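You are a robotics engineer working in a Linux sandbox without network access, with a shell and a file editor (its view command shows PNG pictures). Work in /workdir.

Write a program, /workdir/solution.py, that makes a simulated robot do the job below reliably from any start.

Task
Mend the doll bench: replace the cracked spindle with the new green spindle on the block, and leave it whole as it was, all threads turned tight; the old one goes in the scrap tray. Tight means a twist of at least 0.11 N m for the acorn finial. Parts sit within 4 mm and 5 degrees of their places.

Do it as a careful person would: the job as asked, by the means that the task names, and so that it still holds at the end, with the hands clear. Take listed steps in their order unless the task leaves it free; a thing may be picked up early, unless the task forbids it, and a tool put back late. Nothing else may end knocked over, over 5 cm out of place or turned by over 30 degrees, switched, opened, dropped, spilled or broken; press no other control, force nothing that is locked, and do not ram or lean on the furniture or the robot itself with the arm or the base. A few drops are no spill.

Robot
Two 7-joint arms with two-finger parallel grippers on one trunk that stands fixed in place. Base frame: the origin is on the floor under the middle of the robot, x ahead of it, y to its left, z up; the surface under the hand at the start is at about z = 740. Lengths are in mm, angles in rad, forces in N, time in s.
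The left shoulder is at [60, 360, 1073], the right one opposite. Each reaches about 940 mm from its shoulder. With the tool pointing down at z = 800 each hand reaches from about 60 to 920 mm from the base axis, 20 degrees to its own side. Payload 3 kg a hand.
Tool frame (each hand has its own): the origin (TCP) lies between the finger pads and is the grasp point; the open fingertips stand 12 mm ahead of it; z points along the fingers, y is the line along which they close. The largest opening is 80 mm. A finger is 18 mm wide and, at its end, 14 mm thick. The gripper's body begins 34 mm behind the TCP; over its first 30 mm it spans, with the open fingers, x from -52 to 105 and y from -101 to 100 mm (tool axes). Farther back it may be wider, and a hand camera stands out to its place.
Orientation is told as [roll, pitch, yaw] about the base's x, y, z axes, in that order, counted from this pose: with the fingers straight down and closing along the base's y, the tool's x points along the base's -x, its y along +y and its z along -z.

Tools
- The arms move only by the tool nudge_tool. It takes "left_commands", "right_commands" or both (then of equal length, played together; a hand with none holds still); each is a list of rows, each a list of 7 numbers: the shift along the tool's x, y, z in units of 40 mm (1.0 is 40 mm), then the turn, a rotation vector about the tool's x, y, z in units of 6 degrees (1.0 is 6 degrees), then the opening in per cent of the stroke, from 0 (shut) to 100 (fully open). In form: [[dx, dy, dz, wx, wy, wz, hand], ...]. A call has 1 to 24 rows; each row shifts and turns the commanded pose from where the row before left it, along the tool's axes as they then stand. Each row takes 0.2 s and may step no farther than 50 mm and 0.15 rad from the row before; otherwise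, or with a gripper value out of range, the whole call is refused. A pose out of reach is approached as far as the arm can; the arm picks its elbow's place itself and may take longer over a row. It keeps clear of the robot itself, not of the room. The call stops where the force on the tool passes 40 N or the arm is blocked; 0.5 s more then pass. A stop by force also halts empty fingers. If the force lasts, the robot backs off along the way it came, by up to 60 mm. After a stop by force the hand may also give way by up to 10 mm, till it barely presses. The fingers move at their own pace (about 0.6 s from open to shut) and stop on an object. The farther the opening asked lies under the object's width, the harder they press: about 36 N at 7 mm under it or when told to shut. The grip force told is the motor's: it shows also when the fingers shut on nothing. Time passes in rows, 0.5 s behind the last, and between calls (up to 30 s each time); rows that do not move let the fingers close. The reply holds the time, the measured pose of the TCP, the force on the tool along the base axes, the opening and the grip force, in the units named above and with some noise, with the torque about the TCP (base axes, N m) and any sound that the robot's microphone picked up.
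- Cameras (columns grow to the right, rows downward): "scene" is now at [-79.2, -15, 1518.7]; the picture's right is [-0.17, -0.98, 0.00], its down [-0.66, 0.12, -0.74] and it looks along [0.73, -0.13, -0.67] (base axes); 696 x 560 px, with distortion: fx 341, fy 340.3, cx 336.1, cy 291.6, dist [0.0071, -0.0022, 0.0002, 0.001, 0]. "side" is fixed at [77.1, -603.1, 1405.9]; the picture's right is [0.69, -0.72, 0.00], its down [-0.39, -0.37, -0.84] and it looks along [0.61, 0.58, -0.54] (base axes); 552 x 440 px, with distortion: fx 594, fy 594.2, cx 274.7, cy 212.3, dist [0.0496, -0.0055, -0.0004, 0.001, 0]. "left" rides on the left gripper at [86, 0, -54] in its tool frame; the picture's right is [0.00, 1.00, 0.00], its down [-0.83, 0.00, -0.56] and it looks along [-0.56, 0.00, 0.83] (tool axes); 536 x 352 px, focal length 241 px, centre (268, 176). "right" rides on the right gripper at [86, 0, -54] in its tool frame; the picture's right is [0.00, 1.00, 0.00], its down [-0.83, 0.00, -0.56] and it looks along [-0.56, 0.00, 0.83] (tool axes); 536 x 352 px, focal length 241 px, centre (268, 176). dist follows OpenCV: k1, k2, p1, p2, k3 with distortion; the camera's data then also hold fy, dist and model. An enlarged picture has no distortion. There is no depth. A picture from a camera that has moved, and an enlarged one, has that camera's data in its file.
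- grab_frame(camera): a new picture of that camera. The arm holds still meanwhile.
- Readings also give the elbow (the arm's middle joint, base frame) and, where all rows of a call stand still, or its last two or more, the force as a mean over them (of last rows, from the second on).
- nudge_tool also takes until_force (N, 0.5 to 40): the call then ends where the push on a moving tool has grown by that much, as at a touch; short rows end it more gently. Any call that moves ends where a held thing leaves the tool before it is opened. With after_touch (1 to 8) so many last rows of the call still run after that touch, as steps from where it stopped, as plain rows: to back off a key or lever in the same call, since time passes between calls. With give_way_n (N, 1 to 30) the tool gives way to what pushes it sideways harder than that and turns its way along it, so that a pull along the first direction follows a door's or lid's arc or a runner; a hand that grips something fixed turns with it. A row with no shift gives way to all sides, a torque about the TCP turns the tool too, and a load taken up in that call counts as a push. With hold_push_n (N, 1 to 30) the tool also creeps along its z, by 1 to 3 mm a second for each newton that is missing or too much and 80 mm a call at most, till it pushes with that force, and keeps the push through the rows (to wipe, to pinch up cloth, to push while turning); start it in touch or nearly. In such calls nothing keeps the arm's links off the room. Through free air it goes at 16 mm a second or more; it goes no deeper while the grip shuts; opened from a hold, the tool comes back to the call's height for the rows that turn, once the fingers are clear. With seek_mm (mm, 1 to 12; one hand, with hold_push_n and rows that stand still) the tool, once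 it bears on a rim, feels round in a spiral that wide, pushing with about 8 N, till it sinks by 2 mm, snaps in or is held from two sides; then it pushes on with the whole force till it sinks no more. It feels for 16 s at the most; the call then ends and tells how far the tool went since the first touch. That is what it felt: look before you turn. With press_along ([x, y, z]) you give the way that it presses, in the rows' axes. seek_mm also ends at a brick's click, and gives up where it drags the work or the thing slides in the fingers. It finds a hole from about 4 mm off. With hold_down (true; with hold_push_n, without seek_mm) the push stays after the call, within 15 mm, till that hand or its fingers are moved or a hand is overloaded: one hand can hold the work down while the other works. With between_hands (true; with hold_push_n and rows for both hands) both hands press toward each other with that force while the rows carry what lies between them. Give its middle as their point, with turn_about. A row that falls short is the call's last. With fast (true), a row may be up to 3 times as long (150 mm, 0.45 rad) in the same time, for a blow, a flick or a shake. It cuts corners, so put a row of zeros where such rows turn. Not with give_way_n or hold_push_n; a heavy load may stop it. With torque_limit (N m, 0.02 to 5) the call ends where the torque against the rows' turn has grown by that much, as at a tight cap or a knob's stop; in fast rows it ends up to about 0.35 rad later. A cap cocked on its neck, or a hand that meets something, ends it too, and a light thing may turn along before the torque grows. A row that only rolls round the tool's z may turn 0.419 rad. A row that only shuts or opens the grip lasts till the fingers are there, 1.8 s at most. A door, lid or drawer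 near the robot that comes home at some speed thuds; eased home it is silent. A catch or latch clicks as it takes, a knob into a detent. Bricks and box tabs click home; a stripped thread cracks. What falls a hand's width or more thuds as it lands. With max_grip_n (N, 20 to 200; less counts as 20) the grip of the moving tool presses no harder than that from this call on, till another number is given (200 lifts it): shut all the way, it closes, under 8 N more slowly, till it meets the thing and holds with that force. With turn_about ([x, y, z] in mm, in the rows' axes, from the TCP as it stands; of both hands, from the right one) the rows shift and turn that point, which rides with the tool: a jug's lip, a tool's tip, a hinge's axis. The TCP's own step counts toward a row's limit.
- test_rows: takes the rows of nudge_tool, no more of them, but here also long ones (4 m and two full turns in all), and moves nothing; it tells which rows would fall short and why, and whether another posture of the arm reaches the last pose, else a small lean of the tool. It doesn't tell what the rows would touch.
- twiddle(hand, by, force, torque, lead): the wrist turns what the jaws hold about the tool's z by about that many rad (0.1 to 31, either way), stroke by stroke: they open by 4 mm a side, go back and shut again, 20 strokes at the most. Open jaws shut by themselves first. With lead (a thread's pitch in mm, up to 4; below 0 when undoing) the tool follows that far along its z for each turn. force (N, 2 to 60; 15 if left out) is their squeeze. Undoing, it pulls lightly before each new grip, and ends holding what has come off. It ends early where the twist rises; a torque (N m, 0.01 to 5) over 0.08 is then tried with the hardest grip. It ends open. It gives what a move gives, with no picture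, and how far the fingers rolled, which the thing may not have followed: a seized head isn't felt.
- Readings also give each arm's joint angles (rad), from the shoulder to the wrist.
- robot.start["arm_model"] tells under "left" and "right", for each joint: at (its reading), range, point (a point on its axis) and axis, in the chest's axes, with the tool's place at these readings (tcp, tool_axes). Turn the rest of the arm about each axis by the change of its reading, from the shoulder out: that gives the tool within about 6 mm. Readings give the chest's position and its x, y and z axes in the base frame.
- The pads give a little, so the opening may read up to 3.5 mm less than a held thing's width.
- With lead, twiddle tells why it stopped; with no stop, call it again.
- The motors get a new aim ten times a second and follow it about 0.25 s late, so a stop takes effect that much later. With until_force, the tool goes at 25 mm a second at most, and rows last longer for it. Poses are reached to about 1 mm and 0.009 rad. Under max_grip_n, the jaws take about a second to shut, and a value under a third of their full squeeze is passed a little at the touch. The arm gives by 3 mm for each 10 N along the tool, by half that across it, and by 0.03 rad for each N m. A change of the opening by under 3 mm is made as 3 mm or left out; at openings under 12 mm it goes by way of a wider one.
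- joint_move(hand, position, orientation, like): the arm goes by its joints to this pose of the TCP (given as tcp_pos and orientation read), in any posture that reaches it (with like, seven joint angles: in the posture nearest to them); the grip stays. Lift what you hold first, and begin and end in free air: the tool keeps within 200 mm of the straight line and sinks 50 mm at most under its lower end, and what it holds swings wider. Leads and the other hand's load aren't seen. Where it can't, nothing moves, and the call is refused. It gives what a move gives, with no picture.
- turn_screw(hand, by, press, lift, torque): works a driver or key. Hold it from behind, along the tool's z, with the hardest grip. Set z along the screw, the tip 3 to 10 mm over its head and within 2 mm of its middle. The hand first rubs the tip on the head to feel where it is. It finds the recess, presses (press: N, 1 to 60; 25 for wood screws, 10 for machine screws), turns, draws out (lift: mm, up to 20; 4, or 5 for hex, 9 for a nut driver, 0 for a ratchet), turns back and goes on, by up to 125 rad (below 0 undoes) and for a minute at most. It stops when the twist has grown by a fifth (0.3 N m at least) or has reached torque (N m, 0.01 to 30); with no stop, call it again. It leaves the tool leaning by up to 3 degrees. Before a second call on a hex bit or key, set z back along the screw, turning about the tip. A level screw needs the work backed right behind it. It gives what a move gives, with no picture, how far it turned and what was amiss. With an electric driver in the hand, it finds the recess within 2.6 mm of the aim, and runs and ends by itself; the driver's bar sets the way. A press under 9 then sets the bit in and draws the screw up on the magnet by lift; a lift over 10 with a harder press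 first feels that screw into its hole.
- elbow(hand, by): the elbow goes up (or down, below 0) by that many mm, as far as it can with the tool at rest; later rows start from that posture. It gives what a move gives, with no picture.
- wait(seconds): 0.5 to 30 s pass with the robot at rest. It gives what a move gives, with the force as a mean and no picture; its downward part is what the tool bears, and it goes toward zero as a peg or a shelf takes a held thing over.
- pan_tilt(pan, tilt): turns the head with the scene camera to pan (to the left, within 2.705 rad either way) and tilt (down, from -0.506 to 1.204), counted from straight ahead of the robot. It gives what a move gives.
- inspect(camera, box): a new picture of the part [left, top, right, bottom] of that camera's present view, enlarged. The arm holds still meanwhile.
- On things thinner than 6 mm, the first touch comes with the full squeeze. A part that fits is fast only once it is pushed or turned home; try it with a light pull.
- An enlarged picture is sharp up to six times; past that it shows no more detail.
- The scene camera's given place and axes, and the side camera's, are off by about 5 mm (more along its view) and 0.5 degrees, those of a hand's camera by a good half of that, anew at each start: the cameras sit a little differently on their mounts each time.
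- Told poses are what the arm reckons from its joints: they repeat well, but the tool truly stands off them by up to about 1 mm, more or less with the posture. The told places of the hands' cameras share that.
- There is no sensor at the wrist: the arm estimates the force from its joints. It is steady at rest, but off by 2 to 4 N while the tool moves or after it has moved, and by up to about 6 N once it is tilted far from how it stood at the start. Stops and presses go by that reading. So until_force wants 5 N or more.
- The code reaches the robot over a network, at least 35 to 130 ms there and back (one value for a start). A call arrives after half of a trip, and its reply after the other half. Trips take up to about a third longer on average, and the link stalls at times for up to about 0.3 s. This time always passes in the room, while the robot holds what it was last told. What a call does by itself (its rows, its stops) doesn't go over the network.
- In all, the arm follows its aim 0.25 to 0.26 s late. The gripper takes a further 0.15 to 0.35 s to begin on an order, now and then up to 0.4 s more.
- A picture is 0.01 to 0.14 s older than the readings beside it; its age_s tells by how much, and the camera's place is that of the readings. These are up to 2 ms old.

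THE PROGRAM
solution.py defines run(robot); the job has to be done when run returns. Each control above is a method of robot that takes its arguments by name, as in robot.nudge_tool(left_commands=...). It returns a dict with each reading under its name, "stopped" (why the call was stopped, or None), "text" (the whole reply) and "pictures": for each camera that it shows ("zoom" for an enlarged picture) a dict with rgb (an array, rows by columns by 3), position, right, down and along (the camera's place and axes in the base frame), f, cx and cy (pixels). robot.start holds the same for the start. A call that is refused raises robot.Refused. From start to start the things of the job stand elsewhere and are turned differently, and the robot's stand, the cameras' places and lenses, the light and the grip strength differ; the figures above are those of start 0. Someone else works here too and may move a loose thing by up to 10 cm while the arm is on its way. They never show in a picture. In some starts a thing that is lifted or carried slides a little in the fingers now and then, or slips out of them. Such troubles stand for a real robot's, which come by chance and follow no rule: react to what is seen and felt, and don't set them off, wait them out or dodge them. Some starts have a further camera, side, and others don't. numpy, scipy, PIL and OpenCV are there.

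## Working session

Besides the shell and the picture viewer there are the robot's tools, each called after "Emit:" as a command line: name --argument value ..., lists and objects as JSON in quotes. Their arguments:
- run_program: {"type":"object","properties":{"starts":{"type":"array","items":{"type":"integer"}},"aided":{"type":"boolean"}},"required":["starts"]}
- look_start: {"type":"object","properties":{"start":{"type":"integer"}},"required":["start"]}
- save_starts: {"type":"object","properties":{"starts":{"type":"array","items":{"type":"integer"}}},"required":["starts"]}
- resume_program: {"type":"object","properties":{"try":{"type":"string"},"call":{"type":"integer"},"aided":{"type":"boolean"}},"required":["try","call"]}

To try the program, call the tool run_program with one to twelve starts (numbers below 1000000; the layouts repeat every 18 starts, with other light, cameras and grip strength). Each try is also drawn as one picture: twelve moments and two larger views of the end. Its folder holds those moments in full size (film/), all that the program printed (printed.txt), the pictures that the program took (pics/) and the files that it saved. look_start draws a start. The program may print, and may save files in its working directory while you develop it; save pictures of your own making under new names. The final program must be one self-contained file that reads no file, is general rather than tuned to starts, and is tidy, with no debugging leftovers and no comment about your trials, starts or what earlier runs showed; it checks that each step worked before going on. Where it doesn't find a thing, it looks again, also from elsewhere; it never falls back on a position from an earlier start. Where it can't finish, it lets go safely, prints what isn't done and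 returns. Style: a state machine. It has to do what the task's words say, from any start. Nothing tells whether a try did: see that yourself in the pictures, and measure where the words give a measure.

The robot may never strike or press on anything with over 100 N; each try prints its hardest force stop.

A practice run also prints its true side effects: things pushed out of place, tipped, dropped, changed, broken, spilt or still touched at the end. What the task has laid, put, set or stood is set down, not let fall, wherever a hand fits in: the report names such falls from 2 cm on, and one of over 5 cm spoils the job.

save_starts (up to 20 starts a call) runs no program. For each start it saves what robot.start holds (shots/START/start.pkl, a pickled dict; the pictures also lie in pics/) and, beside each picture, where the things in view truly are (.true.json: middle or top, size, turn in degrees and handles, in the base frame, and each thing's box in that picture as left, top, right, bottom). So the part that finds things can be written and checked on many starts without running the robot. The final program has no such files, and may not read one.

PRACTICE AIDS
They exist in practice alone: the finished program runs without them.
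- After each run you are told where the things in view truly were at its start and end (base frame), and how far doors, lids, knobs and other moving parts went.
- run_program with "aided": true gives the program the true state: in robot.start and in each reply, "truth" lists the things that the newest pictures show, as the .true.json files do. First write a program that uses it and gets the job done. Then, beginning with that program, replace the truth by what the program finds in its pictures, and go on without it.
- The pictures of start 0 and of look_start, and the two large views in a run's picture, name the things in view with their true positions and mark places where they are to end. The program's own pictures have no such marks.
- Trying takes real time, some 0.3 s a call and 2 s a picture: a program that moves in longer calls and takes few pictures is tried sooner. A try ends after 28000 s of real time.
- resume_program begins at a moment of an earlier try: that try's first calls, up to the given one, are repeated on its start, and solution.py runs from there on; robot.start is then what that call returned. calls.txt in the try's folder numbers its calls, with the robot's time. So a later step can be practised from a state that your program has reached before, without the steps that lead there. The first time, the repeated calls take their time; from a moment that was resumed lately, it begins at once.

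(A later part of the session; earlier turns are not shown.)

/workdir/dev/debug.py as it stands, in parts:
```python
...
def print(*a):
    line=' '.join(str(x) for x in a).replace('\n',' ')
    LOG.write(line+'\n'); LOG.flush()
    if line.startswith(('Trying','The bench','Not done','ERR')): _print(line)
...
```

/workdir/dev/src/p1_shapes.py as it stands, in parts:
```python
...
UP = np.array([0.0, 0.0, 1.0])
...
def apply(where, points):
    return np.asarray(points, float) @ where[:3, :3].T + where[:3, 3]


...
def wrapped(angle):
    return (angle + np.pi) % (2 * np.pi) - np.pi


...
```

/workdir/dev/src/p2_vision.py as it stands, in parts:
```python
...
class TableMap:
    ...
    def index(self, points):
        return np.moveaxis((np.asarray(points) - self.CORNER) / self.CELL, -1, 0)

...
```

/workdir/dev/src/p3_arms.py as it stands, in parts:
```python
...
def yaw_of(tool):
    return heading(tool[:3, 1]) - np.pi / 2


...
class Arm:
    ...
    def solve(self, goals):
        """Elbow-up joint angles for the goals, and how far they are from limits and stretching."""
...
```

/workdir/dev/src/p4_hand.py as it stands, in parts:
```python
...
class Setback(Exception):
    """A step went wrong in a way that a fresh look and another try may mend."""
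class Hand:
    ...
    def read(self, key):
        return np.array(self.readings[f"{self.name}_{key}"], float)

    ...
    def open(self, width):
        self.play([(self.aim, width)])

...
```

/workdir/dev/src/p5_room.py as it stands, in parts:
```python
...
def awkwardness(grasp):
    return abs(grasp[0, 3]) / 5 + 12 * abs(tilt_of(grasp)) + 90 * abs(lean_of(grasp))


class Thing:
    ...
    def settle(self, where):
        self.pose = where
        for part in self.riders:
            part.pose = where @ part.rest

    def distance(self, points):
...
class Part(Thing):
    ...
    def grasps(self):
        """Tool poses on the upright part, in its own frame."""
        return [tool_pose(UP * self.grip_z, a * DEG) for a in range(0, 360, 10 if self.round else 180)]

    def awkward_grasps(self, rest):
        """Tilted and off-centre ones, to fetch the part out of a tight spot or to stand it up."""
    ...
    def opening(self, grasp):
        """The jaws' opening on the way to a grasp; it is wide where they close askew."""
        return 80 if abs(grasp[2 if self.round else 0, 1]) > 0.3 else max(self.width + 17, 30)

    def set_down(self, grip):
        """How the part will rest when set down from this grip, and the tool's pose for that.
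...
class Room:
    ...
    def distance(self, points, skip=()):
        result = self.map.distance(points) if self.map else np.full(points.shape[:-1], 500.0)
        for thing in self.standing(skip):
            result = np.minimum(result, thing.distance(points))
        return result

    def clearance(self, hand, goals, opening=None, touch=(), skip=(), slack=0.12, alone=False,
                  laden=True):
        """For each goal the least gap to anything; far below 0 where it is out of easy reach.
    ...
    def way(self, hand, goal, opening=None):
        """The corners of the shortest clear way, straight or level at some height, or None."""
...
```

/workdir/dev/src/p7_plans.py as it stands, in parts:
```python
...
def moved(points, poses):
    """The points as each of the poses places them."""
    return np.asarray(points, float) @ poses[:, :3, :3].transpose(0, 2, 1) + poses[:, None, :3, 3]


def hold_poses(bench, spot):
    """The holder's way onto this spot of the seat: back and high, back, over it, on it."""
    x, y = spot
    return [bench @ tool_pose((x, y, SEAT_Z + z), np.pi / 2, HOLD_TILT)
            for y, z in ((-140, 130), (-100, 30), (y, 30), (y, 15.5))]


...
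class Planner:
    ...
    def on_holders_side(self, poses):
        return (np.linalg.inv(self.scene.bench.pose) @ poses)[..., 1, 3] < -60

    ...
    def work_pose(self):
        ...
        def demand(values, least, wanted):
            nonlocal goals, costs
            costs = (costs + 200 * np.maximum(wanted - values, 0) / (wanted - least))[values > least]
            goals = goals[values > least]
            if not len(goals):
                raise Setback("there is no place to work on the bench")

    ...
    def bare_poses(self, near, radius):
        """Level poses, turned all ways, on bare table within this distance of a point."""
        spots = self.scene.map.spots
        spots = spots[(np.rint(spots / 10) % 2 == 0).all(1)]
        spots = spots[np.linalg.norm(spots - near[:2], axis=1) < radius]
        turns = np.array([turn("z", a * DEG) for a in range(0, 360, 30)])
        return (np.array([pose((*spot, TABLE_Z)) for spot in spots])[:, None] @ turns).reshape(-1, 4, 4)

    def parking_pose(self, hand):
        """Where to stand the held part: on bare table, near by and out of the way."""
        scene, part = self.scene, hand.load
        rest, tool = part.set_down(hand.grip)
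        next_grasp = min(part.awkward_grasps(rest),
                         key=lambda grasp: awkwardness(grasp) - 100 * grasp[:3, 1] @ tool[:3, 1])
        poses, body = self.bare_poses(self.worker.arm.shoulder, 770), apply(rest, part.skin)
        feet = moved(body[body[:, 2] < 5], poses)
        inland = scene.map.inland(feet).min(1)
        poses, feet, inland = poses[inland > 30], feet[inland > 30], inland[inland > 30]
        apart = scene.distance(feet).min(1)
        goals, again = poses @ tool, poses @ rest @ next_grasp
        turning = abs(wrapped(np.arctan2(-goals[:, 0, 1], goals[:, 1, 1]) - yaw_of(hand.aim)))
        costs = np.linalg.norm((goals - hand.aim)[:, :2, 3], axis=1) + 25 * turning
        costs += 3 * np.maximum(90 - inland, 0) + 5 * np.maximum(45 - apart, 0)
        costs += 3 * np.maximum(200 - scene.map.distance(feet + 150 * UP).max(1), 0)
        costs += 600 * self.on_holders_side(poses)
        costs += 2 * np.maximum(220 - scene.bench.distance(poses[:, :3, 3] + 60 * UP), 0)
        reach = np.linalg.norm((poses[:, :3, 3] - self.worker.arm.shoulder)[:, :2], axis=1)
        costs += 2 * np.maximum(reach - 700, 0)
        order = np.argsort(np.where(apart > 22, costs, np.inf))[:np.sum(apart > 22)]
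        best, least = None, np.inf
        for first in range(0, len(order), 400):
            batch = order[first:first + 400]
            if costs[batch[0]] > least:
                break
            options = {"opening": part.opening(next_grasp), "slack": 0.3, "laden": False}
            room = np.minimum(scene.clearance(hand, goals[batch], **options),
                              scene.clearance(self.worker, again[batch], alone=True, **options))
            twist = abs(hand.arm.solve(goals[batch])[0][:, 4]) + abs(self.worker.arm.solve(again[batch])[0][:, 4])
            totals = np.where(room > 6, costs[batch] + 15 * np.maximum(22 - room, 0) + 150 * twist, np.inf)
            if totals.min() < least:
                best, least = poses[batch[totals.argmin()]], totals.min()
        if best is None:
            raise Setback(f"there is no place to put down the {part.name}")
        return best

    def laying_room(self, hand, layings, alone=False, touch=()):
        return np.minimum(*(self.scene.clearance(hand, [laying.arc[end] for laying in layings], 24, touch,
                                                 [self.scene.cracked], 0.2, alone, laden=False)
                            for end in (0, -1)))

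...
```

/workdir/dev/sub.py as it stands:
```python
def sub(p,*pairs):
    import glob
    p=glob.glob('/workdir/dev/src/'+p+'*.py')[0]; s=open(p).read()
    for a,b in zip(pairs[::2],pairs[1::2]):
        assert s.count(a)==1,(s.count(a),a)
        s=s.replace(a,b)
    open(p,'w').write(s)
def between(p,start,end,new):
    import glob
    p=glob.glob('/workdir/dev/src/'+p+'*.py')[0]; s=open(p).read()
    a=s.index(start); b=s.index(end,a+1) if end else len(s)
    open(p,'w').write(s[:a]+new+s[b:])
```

View /workdir/pics/show.png

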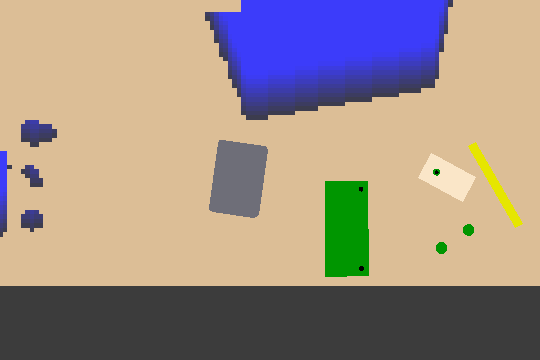

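```bash
cd /workdir && cat > /tmp/ed.py <<'EOF'
exec(open('/workdir/dev/sub.py').read())
between('p7','    def parking_pose','    def laying_room','''    def parking_pose(self, hand):
        """Where to put down the held part, with room left for the boards that come off next."""
        scene = self.scene
        try:
            for board in (scene.rail, scene.crest):
                if board.base is scene.cracked.base is scene.bench:
                    grasp = max(board.grasps(), key=lambda g: hand.arm.solve(board.pose @ [g])[1])
                    board.pose = self.free_spot(hand, board, np.linalg.inv(grasp))
            return self.free_spot(hand, hand.load, hand.grip)
        except Setback:
            scene.bench.settle(scene.bench.pose)
            return self.free_spot(hand, hand.load, hand.grip)
        finally:
            scene.bench.settle(scene.bench.pose)

    def free_spot(self, hand, part, grip):
        """A level pose on bare table for a part in this grip: near by and out of the way."""
        scene, worker = self.scene, self.worker
        rest, tool = part.set_down(grip)
        next_grasp = min(part.awkward_grasps(rest),
                         key=lambda grasp: awkwardness(grasp) - 100 * grasp[:3, 1] @ tool[:3, 1])
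        poses, body = self.bare_poses(worker.arm.shoulder, 770), apply(rest, part.skin)
        feet = moved(body[body[:, 2] < 5], poses)
        inland, apart = scene.map.inland(feet).min(1), scene.distance(feet, [part]).min(1)
        free = (inland > 25) & (apart > 14)
        poses, feet, inland, apart = poses[free], feet[free], inland[free], apart[free]
        goals, again = poses @ tool, poses @ rest @ next_grasp
        turning = abs(wrapped(np.arctan2(-goals[:, 0, 1], goals[:, 1, 1]) - yaw_of(hand.aim)))
        reach = np.linalg.norm((poses[:, :3, 3] - worker.arm.shoulder)[:, :2], axis=1)
        costs = (np.linalg.norm((goals - hand.aim)[:, :2, 3], axis=1) + 25 * turning
                 + 3 * short_of(inland, 90) + 0.4 * short_of(apart, 48) ** 2
                 + 3 * short_of(scene.map.distance(feet + 150 * UP).max(1), 200)
                 + 2 * short_of(scene.bench.distance(poses[:, :3, 3] + 60 * UP), 200)
                 + 2 * short_of(700, reach) + 600 * self.on_holders_side(poses))
        options = {"opening": part.opening(next_grasp), "skip": [part], "slack": 0.25, "laden": False}
        order, best, least = np.argsort(costs), None, np.inf
        for first in range(0, len(order), 400):
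            batch = order[first:first + 400]
            if costs[batch[0]] > least:
                break
            room = np.minimum(scene.clearance(hand, goals[batch], **options),
                              scene.clearance(worker, again[batch], alone=True, **options))
            twist = sum(abs(each.arm.solve(there[batch])[0][:, 4])
                        for each, there in ((hand, goals), (worker, again)))
            totals = np.where(room > 5, costs[batch] + 20 * short_of(room, 22) + 150 * twist, np.inf)
            if totals.min() < least:
                best, least = poses[batch[totals.argmin()]], totals.min()
        if best is None:
            raise Setback(f"there is no place to put down the {part.name}")
        return best

''')
sub('p7','''def hold_poses(''','''def short_of(values, wanted):
    return np.maximum(wanted - values, 0)


def hold_poses(''','200 * np.maximum(wanted - values, 0)','200 * short_of(values, wanted)')
EOF
python3 /tmp/ed.py; python3 dev/parktest.py $(ls runs | grep -E '^(039|041|045)_' | head -12) > /tmp/o.txt 2>&1; grep -v '\[\[' /tmp/o.txt | tail -3; head -1 /tmp/o.txt; python3 -c "
import sys,numpy as np,json
print(sum(np.array(json.loads(l[l.index('['):])) for l in open('/tmp/o.txt')).tolist())"
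```

```text
039_start1012 4.8 [[4, 0, 0], [6, 4, 0], [3, 1, 0], [11, 1, 0], [15, 0, 0]]
[[76, 10, 0], [73, 22, 1], [96, 15, 4], [143, 4, 0], [117, 56, 0]]
```

View /workdir/pics/a.png

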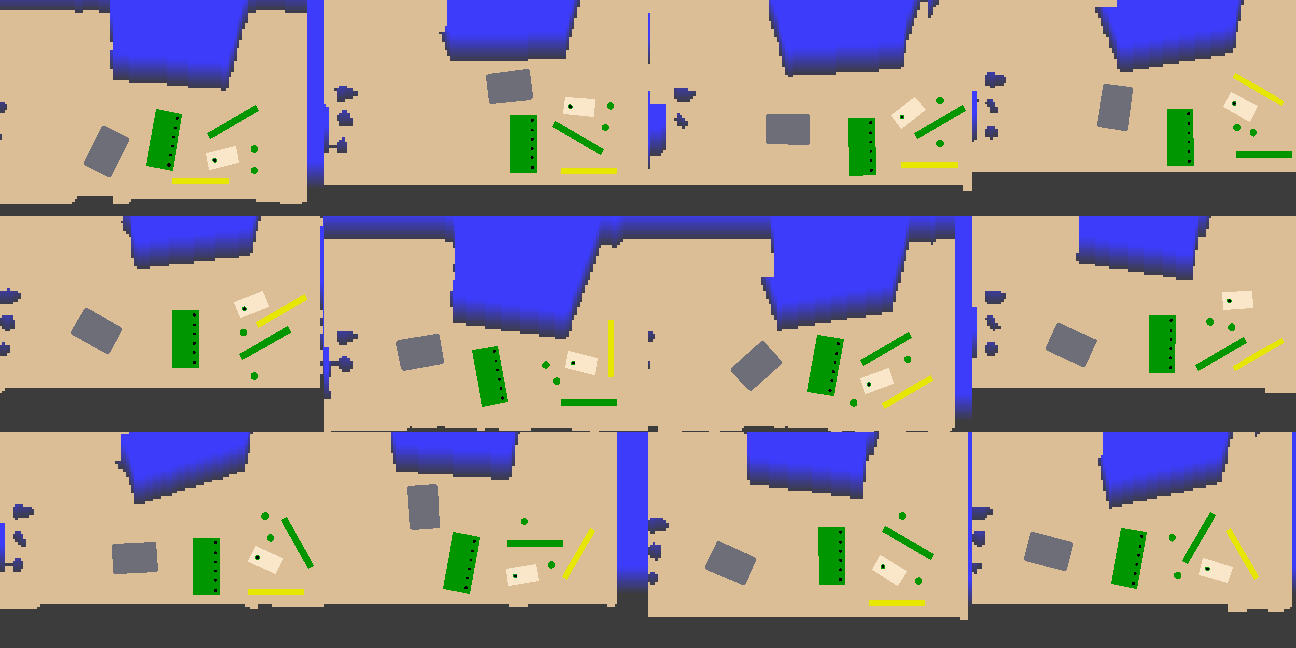

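```bash
cd /workdir; wc dev/src/*; cat dev/x6.py; cat dev/build.py
```

```text
   173    905   6457 dev/src/p1_shapes.py
   329   2013  16965 dev/src/p2_vision.py
   114    787   6076 dev/src/p3_arms.py
   132    611   5701 dev/src/p4_hand.py
   213   1269   9945 dev/src/p5_room.py
   176   1076   9289 dev/src/p6_scene.py
   255   1645  14113 dev/src/p7_plans.py
   735   3376  33061 dev/src/p8_job.py
  2127  11682 101607 total

_travel=Room.travel
def travel(self,hand,goal,opening=None):
    key=hand.load and (hand.load.name.split()[0],DBG['job'].state.name.lower())
    d=next((d for d in DROPS if d[:2]==key),None)
    if not d: return _travel(self,hand,goal,opening)
    DROPS.remove(d); way=self.way(hand,goal,opening)
    path=sum((hand.arm.between(a,b,30,0.14) for a,b in zip(way,way[1:]) if max(gap(a,b))>0.01),[])
    k=max(1,int(len(path)*d[2])); path+=path[-1:]*8
    hand.play([(p,0.0) for p in path[:k]]+[(p,hand.load.width+10) for p in path[k:k+d[3]]]+[(path[k+d[3]-1],hand.load.width+10)]*3); hand.shut()
    print('ODD forced drop',key,hand.pose[:3,3]); raise Setback('dropped')
Room.travel=travel
def EXPERIMENT(job):
    DBG['job']=job; job.run()
DROPS=[('rail','build',0.7,2),('finial','build',0.8,2),('finial','build',0.4,3)]
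"""build.py [final] [stop=state] [resume=run:call] [exp=file]"""
import sys,glob,base64
src=''.join(open(f).read() for f in sorted(glob.glob('/workdir/dev/src/p*.py')))
a=dict((x.split('=')+[''])[:2] for x in sys.argv[1:])
if 'final' not in a:
    src+='\nSTOP_AT=%r\nRESUME=None\nEXPERIMENT=None\n'%a.get('stop')
    src+='MAXREC=%s\n'%a.get('rec',99)
    if 'resume' in a:
        run,n=a['resume'].split(':'); src+='RESUME=(%d,%r)\n'%(int(n),base64.b64encode(open(f'/workdir/runs/{run}/s{int(n):04d}.bin','rb').read()).decode())
    src+=open('/workdir/dev/debug.py').read()
    if 'exp' in a: src+=open(a['exp']).read()
open('/workdir/solution.py','w').write(src)
compile(src,'solution.py','exec')
```

```bash
cd /workdir; cat dev/src/p8_job.py
```

```text
# ------------------------------------------------------------------------------- the job

class State(enum.Enum):
    SURVEY = "find the bench, the tray and the new spindle"
    STUDY = "find the cracked spindle"
    TURN_BENCH = "turn the bench to suit both hands"
    TAKE_APART = "take off the finials, the crest board and the rail"
    PULL = "pull out the cracked spindle"
    SCRAP = "lay the cracked spindle in the tray"
    BUILD = "fit the new spindle, the rail, the crest board and the finials"
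    CHECK_FIT = "check the part last fitted"
    REFIT = "take back a part that doesn't sit right"
    TIGHTEN = "tighten the finials"
    INSPECT = "check that all parts sit right"
    TURN_BACK = "stand the bench as it stood"
    LEAVE = "take the hands away"
    RECOVER = "find out how things stand"
    RETRIEVE = "fetch a part that has gone astray"
    DONE = "done"


MOST_RECOVERIES = 16
HOLD_FORCE = 28
PUSH_FORCE = 30
CANTS = (3, -4, 5.5, -2.5, 4, -6, 7)    # degrees; pads that are canted bite on a spindle
BOARD_AIMS = (0.9, 1.8, 0.0, 2.5)
SEATED = 3.5
TIGHTENING_GRIPS = (29, 29, 32, 36)     # the fingers slip at about 0.008 N m for each newton
TRIAL_TWIST = 0.11 + 0.07               # N m: tight, and the most that the reading is off by
THREAD_LENGTH = THREAD_TURNS * THREAD_PITCH


def inward(finial):
    """Yaws of a hand over this finial, from the bench's own, whose camera faces the bench."""
    return np.array([-25, 0, 25]) * DEG + np.pi * (finial.seat[0, 3] > 0)


def unscrewed(finial):
    return finial.rest[2, 3] > ACORN_Z + 1


def misfit(part, seen, wanted):
    """How far, in mm, a part is seen from the pose it should have on the bench."""
    if seen is None:
        return np.inf
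    return np.linalg.norm(apply(seen, part.skin) - apply(wanted, part.skin), axis=1).max()


class Job:
    def __init__(self, robot):
        readings = dict(robot.start)
        self.failures = (Setback, robot.Refused)
        self.hands = [Hand(robot, name, readings) for name in ("left", "right")]
        self.holder, self.worker = self.hands
        self.scene = Scene(self.hands, Camera("scene", readings["pictures"]["scene"]))
        self.bench = self.scene.bench
        self.plan = None
        self.views = []
        self.first_pose = None      # of the bench
        self.held_at = None         # the spot of the seat that the holder presses on
        self.fitted = None          # the part last put on the bench
        self.lost = None            # a part that may have fallen, and has to be looked for
        self.stray = None           # a part that may have to be fetched and stood up
        self.tight = []             # the finials that have stood the trial twist
        self.state = State.SURVEY
        self.interrupted = None     # the state to go on with after a recovery

    def run(self):
        recoveries = 0
        while self.state is not State.DONE:
            try:
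                self.state = getattr(self, self.state.name.lower())()
            except self.failures as setback:
                print(f"Trying to {self.state.value}: {setback}.")
                if self.state not in (State.RECOVER, State.RETRIEVE):
                    self.interrupted = self.state
                self.state = State.RECOVER
            recoveries += self.state is State.RECOVER
            if recoveries > MOST_RECOVERIES:
                return self.give_up()
        print("The bench is mended.")

    def back_off(self, hand):
        """Frees a hand from what it was at; a part that it has lost is looked for round there."""
        hand.aim = hand.pose
        if hand.load and abs(hand.width - hand.load.width) > 4:
            self.lost, hand.load = hand.load, None
            self.lost.pose = footing(hand.pose)
        if hand is self.holder and self.held_at:
            return self.let_go()
        if not hand.load:
            hand.open(min(max(hand.width + 8, 24), 80))
        if hand.aim[2, 3] < 1100:
            hand.reach(raised(hand.aim, 50), 10)

    def give_up(self):
        steps = [lambda: self.back_off(self.worker), lambda: self.back_off(self.holder)]
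        steps += [lambda hand=hand: self.park(hand) for hand in self.hands if hand.load]
        steps += [lambda: self.rest(self.worker), lambda: self.rest(self.holder)]
        for step in steps:
            try:
                step()
            except self.failures as setback:
                print(f"Letting go: {setback}.")
        states = list(State)
        left = states[states.index(self.interrupted):states.index(State.LEAVE)]
        print("Not done:", "; ".join(state.value for state in left) or State.LEAVE.value)

    # ---- looking

    def overview(self, round_number):
        """Views from the hands and the head, from other places in each round."""
        x, y, z = ((520, 250, 1200), (640, 190, 1150), (430, 350, 1230))[round_number % 3]
        for hand in sorted(self.hands, key=lambda each: each.side * each.aim[1, 3]):
            self.scene.travel(hand, tool_pose((x, hand.side * y, z), 0), None if hand.load else 80)
        return [self.scene.look(hand) for hand in self.hands] + [self.scene.look()]

    def find_crack(self):
        scene = self.scene
        for side in (-90, 90, -60, -120, 60, 120):
            goal = self.plan.lookout(side * DEG, 110, 265)
            if goal is not None:
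                scene.travel(self.worker, goal)
                view = scene.look_at_back(self.worker)
                if not scene.track(self.bench, [view]):
                    raise Setback("the bench isn't where it was")
                marks = scene.crack_marks(view)
                if marks.max() > 0.1 + 2 * np.sort(marks)[-2]:
                    return scene.spindles[int(marks.argmax())]
        raise Setback("no spindle shows a crack")

    def stand_by(self):
        """Brings the holder to where it sees the bench's back."""
        self.let_go()
        goal = self.plan.watch_pose()
        if gap(self.holder.aim, goal)[0] > 25:
            self.bring_holder(goal, 80)

    def bring_holder(self, goal, opening):
        if self.plan.on_holders_side(self.worker.aim):
            self.rest(self.worker)
        self.scene.travel(self.holder, goal, opening)

    def watch(self):
        """The holder's view of the bench's back, with its camera set right by the bench."""
        self.stand_by()
        view = self.scene.look_at_back(self.holder)
        result = fit(self.bench.whole(), self.bench.pose, [view], np.zeros(6),
                     self.scene.background(self.bench), 12, [self.holder.camera])
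        if result.support < FOUND:
            raise Setback("the bench isn't where it was")
        return view

    def has_fallen_home(self, part, views):
        """Tells whether a lost part has dropped into its place on the block or on the bench."""
        scene, before = self.scene, part.pose
        if part is scene.new:
            part.put_on(scene.stand, IN_STAND)
            if scene.track(part, views, 8):
                return True
            part.put_on(None)
            part.pose = before
        rest = scene.on_bench(part, self.watch())
        if rest is None:
            return False
        part.put_on(self.bench, rest)
        if self.interrupted is State.BUILD:
            self.fitted, self.interrupted = part, State.CHECK_FIT
        return True

    def find_again(self, thing, views):
        scene = self.scene
        if not isinstance(thing, Part):
            return any(scene.locate(thing, views, radius) for radius in (150, np.inf))
        around = list(itertools.product((-170, 170), (-170, 170), (0, 100)))
        close = [scene.look(hand, footing(thing.pose)[:3, 3] + around) for hand in self.hands]
        return (self.has_fallen_home(thing, views) or scene.search_fallen(thing, close, 200)
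                or thing.round and scene.search_seat(thing, close)
                or scene.search_fallen(thing, views, np.inf))

    # ---- holding the bench

    def hold(self, spot):
        """Has the holder press the seat down at this spot."""
        hand = self.holder
        if self.held_at == spot and hand.read("wrist_force")[2] > HOLD_FORCE - 12:
            return
        if self.held_at:
            self.lift_holder()
        else:
            self.bring_holder(hold_poses(self.bench.pose, spot)[0], 24)
            self.scene.refind(self.bench, self.worker)
            hand.move(hold_poses(self.bench.pose, spot)[1], 30)
        over, on = hold_poses(self.bench.pose, spot)[2:]
        self.held_at = spot
        hand.move(over, 15)
        hand.reach(on, 4)
        hand.push(HOLD_FORCE, hold_down=True)
        if hand.read("wrist_force")[2] < HOLD_FORCE - 12 or abs(hand.pose[2, 3] - on[2, 3]) > 5:
            self.let_go()
            raise Setback("the holder doesn't bear on the seat")

    def lift_holder(self):
        self.holder.aim = self.holder.pose
        self.holder.move(raised(self.holder.aim, 16), 8)

    def let_go(self):
        if self.held_at:
            high, back = hold_poses(self.bench.pose, self.held_at)[:2]
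            self.held_at = None
            self.lift_holder()
            self.holder.move(back, 20)
            self.holder.move(high, 30)

    def rest(self, hand):
        if hand is self.holder:
            self.let_go()
        walls = self.scene.map.walls if self.scene.map else (-560, 560)
        y = np.clip(hand.side * 430, walls[0] + 210, walls[1] - 210)
        self.scene.travel(hand, tool_pose((400, y, 1180), 0))

    # ---- moving the bench

    def carry_bench(self, goal):
        """Lifts the bench a little by its crest board and stands it at the goal."""
        hand, crest = self.worker, self.scene.crest
        for _ in range(3):
            shift, angle = gap(self.bench.pose, goal)
            if shift < 10 and angle < 4 * DEG:
                return
            way = np.array(self.plan.bench_way(goal)[0])
            grasp = max(crest.grasps(), key=lambda g: hand.arm.solve(way @ crest.seat @ g)[1].min())
            self.approach(hand, crest, [grasp], 40)
            path = [where @ crest.seat @ grasp for where in self.plan.bench_way(goal)[0]]
            self.close_on(hand, crest, path[0])
            hand.reach(raised(path[0], 6), 3)
            hand.follow([raised(where, 6) for where in path])
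            hand.reach(at_height(hand.aim, path[0][2, 3]), 3)
            self.bench.settle(footing(hand.pose @ np.linalg.inv(crest.seat @ grasp)))
            hand.open(40)
            hand.move(raised(hand.aim, 75), 25)
            self.scene.refind(self.bench, hand)
        raise Setback("the bench won't stand where it should")

    # ---- handling parts

    def other(self, hand):
        return self.worker if hand is self.holder else self.holder

    def room_at(self, part, hand, grasps, opening=None):
        """The most room that the hand has at one of these grasps, with the other hand away."""
        options = {"opening": opening or part.opening(grasps[0]), "skip": [part], "alone": True}
        return self.scene.access(hand, part.pose @ grasps, **options).max()

    def handy(self, part):
        """Tells whether the work can go on with the part where it is."""
        return (part.base is self.bench or part is self.scene.cracked
                or stands(part.pose) and part.pose[2, 3] < TABLE_Z + STAND_Z - 1
                and self.room_at(part, self.worker, part.grasps()) > 2)

    def approach(self, hand, part, grasps, opening):
        """Brings the open hand over a part and sees it there; returns the best of the grasps."""
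        scene, costs = self.scene, [awkwardness(grasp) for grasp in grasps]
        for _ in range(4):
            for index in scene.by_room(hand, part.pose @ grasps, costs, opening=opening, skip=[part])[:12]:
                grasp = grasps[index]
                if scene.way(hand, raised(part.pose @ grasp, HOVER), opening):
                    break
            scene.travel(hand, raised(part.pose @ grasp, HOVER), opening)
            on_bench = part.pose[2, 3] > TABLE_Z + SPINDLE_Z - 1
            leeway = np.clip(self.room_at(part, hand, [grasp], opening), 2, 8)
            if scene.refind(self.bench if on_bench else part, hand) < leeway:
                return grasp
        raise Setback(f"the {part.name} keeps moving")

    def lower_onto(self, hand, goal):
        above = raised(goal, 30)
        hand.go(hand.arm.between(hand.aim, above, 20, 0.1) + hand.arm.between(above, goal, 8, 0.1))

    def close_on(self, hand, part, goal):
        self.lower_onto(hand, goal)
        if hand.opening > 60:
            hand.play([(goal, width) for width in np.arange(76, part.width + 5, -4.0)])
        hand.shut()
        if abs(hand.width - part.width) > 3.5:
            raise Setback(f"the jaws closed to {hand.width} mm on the {part.name}")

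    def take(self, hand, part, grasps):
        """Grips a part where it is."""
        grasp = self.approach(hand, part, grasps, part.opening(grasps[0]))
        goal = part.pose @ grasp
        self.close_on(hand, part, goal)
        backward = goal[:3, 1] @ part.pose[:3, 1] < 0 and not (part.round and stands(part.pose))
        square = tool_pose(goal[:3, 3], yaw_of(part.pose) + np.pi * backward, tilt_of(goal))
        off = (np.linalg.inv(goal) @ hand.pose)[:3, 3] * (1, 0, 1)
        hand.load, hand.grip = part, np.linalg.inv(square @ pose(off)) @ part.pose
        part.put_on(None)

    def pick_up(self, part, ways=()):
        """Lifts a loose part in one of these ways, each a hand and its grasps, or else anyhow."""
        choices = [part.awkward_grasps(part.pose)]
        if not part.round or part.shape is SPINDLE and not stands(part.pose):
            choices.append(part.askew_grasps(part.pose))
        ways = [*ways, *((hand, grasps) for grasps in choices for hand in (self.worker, self.holder))]
        hand, grasps = max(ways, key=lambda way: min(self.room_at(part, *way), 5))
        self.rest(self.other(hand))
        self.take(hand, part, grasps)
        hand.move(raised(hand.aim, 30), 6)
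        return hand

    def take_off(self, part):
        """Lifts a loose part off the bench; a board that is wedged askew, by its low end."""
        hand, rest = self.worker, part.rest
        grasps = part.grasps()
        if part.round:
            grasps = [tool_pose(UP * part.grip_z, yaw) for yaw in inward(part)]
        elif abs(rest[2, 0]) > 2 * DEG:
            upright = pose(axes=rest[:3, :3].T)
            grasps = [pose((-92 * np.sign(rest[2, 0]), 0, 0)) @ upright @ grasp for grasp in grasps]
        self.take(hand, part, grasps)
        start = hand.aim
        stop = hand.reach(raised(start, 5), 2)
        if stop or part.round and hand.resting_force() < -9:
            hand.reach(start, 2)
            hand.load = None
            part.put_on(self.bench, rest)
            raise Setback(f"the {part.name} doesn't come off")
        hand.move(raised(start, part.clear), 5)

    def draw_out(self, part, goal, cant):
        """One pull on a spindle, from the height at which the palm meets its tip."""
< truncated lines 334-400 >
... opening=part.width + 14, touch=self.bench.members())[0]]
        enter = self.plug_in if part is scene.new else self.set_on if part.round else self.slide_on
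        above = STUD_TOP + 28 - seat[2, 3]
        near = part.clear - (seat - part.seat)[2, 3]
        scene.travel(hand, self.over_seat(seat, above, 40))
        scene.refind(self.bench, hand)
        hand.move(self.over_seat(seat, above))
        for attempt in range(4):
            hand.move(self.over_seat(seat, near))
            scene.refind(self.bench, hand)
            scene.check_grip(hand, self.watch())
            if enter(seat, near - 4, attempt):
                break
            hand.move(at_height(hand.aim, self.over_seat(seat, near)[2, 3]), 6)
        else:
            self.park(hand)
            raise Setback(f"the {part.name} doesn't go into its place")
        self.fitted = part
        self.release(hand, self.bench.pose @ seat, self.bench)

    def plug_in(self, seat, height, attempt):
        """Presses the spindle into its hole; tells whether it went in."""
        hand = self.worker
        hand.move(self.over_seat(seat, height), 4)
        hand.sink(self.over_seat(seat, 8), 5)
        if attempt:
            hand.push(8, seek_mm=3)
        self.press_home(PUSH_FORCE)
        hand.grip = HANGING
        return self.height_over(seat) < 8

    def press_home(self, force):
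        """Pushes ever harder on the spindle, with the palm, till it sinks no more at this force."""
        hand = self.worker
        line = hand.aim
        for share in (0.5, 0.75, 1, 1, 1, 1):
            before = hand.pose[2, 3]
            hand.push(share * force, line)
            if share == 1 and before - hand.pose[2, 3] < 1:
                break

    def set_on(self, seat, height, attempt):
        """Sets a finial on its stud; tells whether the stud has entered it."""
        hand = self.worker
        hand.move(self.over_seat(seat, height, 0.3), 4)
        hand.sink(self.over_seat(seat, -1.5, 0.3), 5)
        if attempt and self.height_over(seat) > 1.5:
            hand.push(8, seek_mm=3)
        return self.height_over(seat) <= 1.5

    def slide_on(self, seat, height, attempt):
        """Lowers a board on the posts, unless one end catches and tips it in the fingers.

        It is aimed a little to the rear, where the bench gives way most easily.
        """
        hand, grip, back = self.worker, self.worker.grip, BOARD_AIMS[attempt]
        started = TENON_TOP - 5.5 - seat[2, 3]
        hand.move(self.over_seat(seat, height, back), 4)
        hand.reach(self.over_seat(seat, started, back), 2)
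        self.scene.check_grip(hand, self.watch())
        if gap(grip, hand.grip)[1] > 1.3 * DEG or self.height_over(seat) > started + 3:
            return False
        hand.grip = grip
        hand.sink(self.over_seat(seat, -1.5, back / 2), 5)
        if 1.5 < self.height_over(seat) < 11:
            hand.push(12)
        return True

    # ---- the finials' threads

    def over_finial(self, finial):
        """Brings the open hand over a finial; returns the pose for a low grip across the arch."""
        finial.put_on(self.bench, pose(finial.rest[:3, 3]))
        self.approach(self.worker, finial, [tool_pose(UP * 17, yaw) for yaw in inward(finial)], 33.6)
        grips = np.array([self.bench.pose @ finial.seat @ tool_pose(UP * 17, yaw) for yaw in (0, np.pi)])
        grip = grips[np.argmax(self.worker.arm.solve(grips)[1])]
        self.worker.move(at_height(grip, self.worker.aim[2, 3]), 40)
        return grip

    def loosen(self, finial, grip):
        """A short stroke with a hard grip, low on a finial that is down on the crest board."""
        hand = self.worker
        forth = [grip @ turn("z", a * DEG) for a in np.linspace(35, -35, 7)]
        self.close_on(hand, finial, forth[0])
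        stop = hand.follow(forth[1:])
        hand.open(33.6)
        if stop:
            raise Setback(f"the stroke was stopped: {stop}")

    def wring(self, finial, grip):
        """Turns a finial home till the fingers slip, and then tries whether it is tight."""
        hand = self.worker
        forth = [grip @ turn("z", a * DEG) for a in np.linspace(-33, 33, 11)]
        self.lower_onto(hand, forth[0])
        for force in TIGHTENING_GRIPS:
            for options in ({}, {"torque_limit": TRIAL_TWIST}):
                hand.move(forth[0])
                hand.shut(force)
                stop = hand.follow(forth[1:], **options)
                gripped = abs(hand.width - finial.width) < 3.5
                hand.open(33.6)
                if not gripped or stop and "torque" not in stop:
                    raise Setback(f"the fingers lost the finial: {stop}")
            if stop:
                hand.move(raised(hand.aim, HOVER), 20)
                return
        raise Setback("the finial doesn't come tight")

    def spin(self, finial, way, turns):
        """Long strokes with a light grip, high enough for the fingers to pass over the arch."""
        hand = self.worker
        place = (self.bench.pose @ finial.seat)[:3, 3] + 25 * UP
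        hand.move(tool_pose(place, yaw_of(hand.aim)), 10, 30.4)
        ends = (hand.read("joint angles")[6] - hand.arm.limits[6] + (-0.25, 0.25)) * hand.arm.sign
        hand.go(hand.roll(hand.aim, way * min(way * ends)))
        start, stroke = hand.aim, np.ptp(ends)
        forth = hand.roll(start, way * stroke)
        for _ in range(int(np.ceil(turns * 2 * np.pi / stroke))):
            stop = hand.play([(where, 0.0) for where in [start, *forth, forth[-1]]], max_grip_n=20)
            if stop or abs(hand.width - finial.width) > 3.5:
                raise Setback(f"the fingers lost the finial: {stop or hand.width}")
            stop = hand.play([(where, 30.4) for where in [*forth[::-1], start]])
            if stop:
                raise Setback(f"the stroke was stopped: {stop}")
        hand.move(raised(start, 55), 25)

    # ---- the states

    def survey(self):
        scene = self.scene
        for round_number in range(3):
            self.views = self.overview(round_number)
            if scene.search(self.bench, self.views):
                scene.track(self.bench, self.views, 5, [view.camera for view in self.views])
                if scene.search(scene.tray, self.views) & scene.search(scene.stand, self.views):
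                    scene.map = TableMap(self.views, scene.solids())
                    toward = scene.new.pose[1, 3] - scene.tray.pose[1, 3]
                    self.worker, self.holder = sorted(self.hands, key=lambda h: -h.side * toward)
                    self.plan = Planner(scene, self.worker, self.holder)
                    return State.STUDY
        raise Setback("the bench, the tray or the new spindle isn't to be seen")

    def study(self):
        hand, scene = self.worker, self.scene
        self.rest(self.holder)
        goals = [self.plan.lookout(side * DEG, 45, 310) for side in (0, 90, 180, 270)]
        for goal in sorted((g for g in goals if g is not None), key=hand.arm.unwound_yaw, reverse=True):
            scene.travel(hand, goal, 60)
            self.views.append(scene.look(hand))
        cameras = [scene.head_camera] + [each.camera for each in self.hands]
        if not (scene.track(self.bench, self.views, 12, cameras)
                and scene.track(scene.tray, self.views, 8) and scene.track(scene.new, self.views, 8)):
            return State.SURVEY
        scene.map = TableMap(self.views, scene.solids())
        scene.cracked = self.find_crack()
        scene.cracked.name = "cracked spindle"
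        scene.new.seat = scene.cracked.seat
        self.first_pose = self.bench.pose
        return State.TURN_BENCH

    def turn_bench(self):
        self.carry_bench(self.plan.work_pose())
        return State.TAKE_APART

    def take_apart(self):
        hand, scene = self.worker, self.scene
        part = hand.load or next((part for part in (*scene.finials, scene.crest, scene.rail)
                                  if part.base is self.bench), None)
        if part is None:
            return State.PULL
        if not hand.load:
            self.hold(self.plan.thread_spot)
            if part in scene.finials:
                grip = self.over_finial(part)
                if not unscrewed(part):
                    self.loosen(part, grip)
                    part.put_on(self.bench, raised(part.seat, THREAD_LENGTH))
                    self.spin(part, 1, THREAD_TURNS + 0.4)
                else:
                    self.spin(part, 1, 1.5)
            self.take_off(part)
        self.park(hand)
        return State.TAKE_APART

    def pull(self):
        hand, part = self.worker, self.scene.cracked
        for cant in CANTS:
            if part.base is not self.bench:
                break
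            self.hold(self.plan.pull_spot)
            grasp = self.approach(hand, part, part.grasps(), 24)
            self.draw_out(part, part.pose @ grasp, cant * DEG)
        if part.base is self.bench:
            raise Setback("the spindle is stuck")
        if hand.load:
            hand.move(at_height(hand.aim, TABLE_Z + STUD_TOP + part.grip_z + 20), 20)
            self.scene.refind(self.bench, hand)
        return State.SCRAP

    def scrap(self):
        scene, part = self.scene, self.scene.cracked
        if part.base is self.bench:
            return State.PULL
        hand = next((hand for hand in self.hands if hand.load), None)
        if hand is None:
            rest = np.linalg.inv(scene.tray.pose) @ part.pose
            if (abs(apply(rest, part.skin))[:, :2] < TRAY_SIZE).all():
                part.put_on(scene.tray, rest)
                return State.BUILD
            hand = max(self.hands, key=lambda each: self.plan.scrap_grasps(each)[1])
            grasps = part.grasps() if stands(part.pose) else self.plan.scrap_grasps(hand)[0]
            hand = self.pick_up(part, [(hand, grasps), (self.other(hand), grasps)])
        other = self.other(hand)
        self.rest(other)
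        laying, room = self.plan.tray_laying(hand, hand.grip)
        if room < 11 and room < self.plan.scrap_grasps(other)[1] - 7:
            self.lay(hand, self.plan.handover_laying(hand, other))
            return State.SCRAP
        if room < 0:
            raise Setback("the tray is out of reach")
        scene.travel(hand, raised(laying.arc[0], 90))
        scene.refind(scene.tray, hand)
        self.lay(hand, self.plan.tray_laying(hand, hand.grip)[0])
        return State.SCRAP

    def build(self):
        hand, scene = self.worker, self.scene
        part = next((part for part in (scene.new, scene.rail, scene.crest, *scene.finials[::-1])
                     if part.base is not self.bench), None)
        if part is None:
            return State.TIGHTEN
        if not hand.load:
            if not self.handy(part):
                self.stray, self.interrupted = part, State.BUILD
                return State.RETRIEVE
            if part is scene.new or self.plan.on_holders_side(part.pose):
                self.rest(self.holder)
            self.take(hand, part, part.grasps())
            hand.move(raised(hand.aim, 25), 5)
        self.stand_by()
        self.fit_part(part, self.loose_seat(part))
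        return State.CHECK_FIT

    def check_fit(self):
        scene, part = self.scene, self.fitted
        scene.refind(self.bench, self.worker)
        rest = scene.on_bench(part, self.watch())
        if misfit(part, rest, self.loose_seat(part)) < SEATED:
            part.put_on(self.bench, self.loose_seat(part))
            return State.BUILD
        part.put_on(None if rest is None else self.bench, rest)
        self.state = State.REFIT
        raise Setback(f"the {part.name} isn't in its place")

    def refit(self):
        hand, part = self.worker, self.fitted
        if part is self.scene.new and part.base is self.bench:
            self.take(hand, part, part.grasps())
            self.press_home(PUSH_FORCE + 6)
            self.release(hand, self.bench.pose @ part.seat, self.bench)
            return State.CHECK_FIT
        if part.base is self.bench:
            self.hold(self.plan.thread_spot)
            self.take_off(part)
        if hand.load:
            self.park(hand)
        return State.BUILD

    def tighten(self):
        for finial in self.scene.finials:
            if finial not in self.tight:
                self.hold(self.plan.thread_spot)
                if unscrewed(finial):
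                    self.over_finial(finial)
                    self.spin(finial, -1, THREAD_TURNS + 1.4)
                    finial.put_on(self.bench, finial.seat)
                self.wring(finial, self.over_finial(finial))
                self.tight.append(finial)
        return State.INSPECT

    def inspect(self):
        scene = self.scene
        scene.refind(self.bench, self.worker)
        view = self.watch()
        for part in (scene.new, scene.rail, scene.crest):
            if misfit(part, scene.on_bench(part, view), part.seat) > SEATED + 1.5:
                raise Setback(f"the {part.name} is out of its place")
        for finial in scene.finials:
            if misfit(finial, scene.on_bench(finial, view), finial.seat) > 1.3:
                finial.put_on(self.bench, raised(finial.seat, THREAD_LENGTH))
                self.tight.remove(finial)
                return State.TIGHTEN
        return State.TURN_BACK

    def turn_back(self):
        self.rest(self.holder)
        self.carry_bench(self.plan.home_pose(self.first_pose))
        return State.LEAVE

    def leave(self):
        self.rest(self.worker)
        return State.DONE

    def recover(self):
        scene = self.scene
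        self.back_off(self.worker)
        self.back_off(self.holder)
        if scene.cracked is None:
            return State.SURVEY
        missing = [thing for thing in scene.standing([self.lost]) if thing.base is None]
        for round_number in range(3):
            views = self.overview(round_number)
            missing = [thing for thing in missing if not scene.track(thing, views, 8)]
            missing = [thing for thing in missing if not self.find_again(thing, views)]
            if self.lost and self.find_again(self.lost, views):
                self.stray, self.lost = self.lost, None
            if not missing and not self.lost:
                scene.map = TableMap(views, scene.solids())
                return State.RETRIEVE if self.stray else self.interrupted
        raise Setback(f"the {(self.lost or missing[0]).name} isn't to be seen")

    def retrieve(self):
        part = self.stray
        hand = next((hand for hand in self.hands if hand.load), None)
        if hand is None:
            if self.handy(part):
                self.stray = None
                return self.interrupted
            hand = self.pick_up(part)
        self.park(hand)
        self.lost = part
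        return State.RECOVER


def run(robot):
    Job(robot).run()
```

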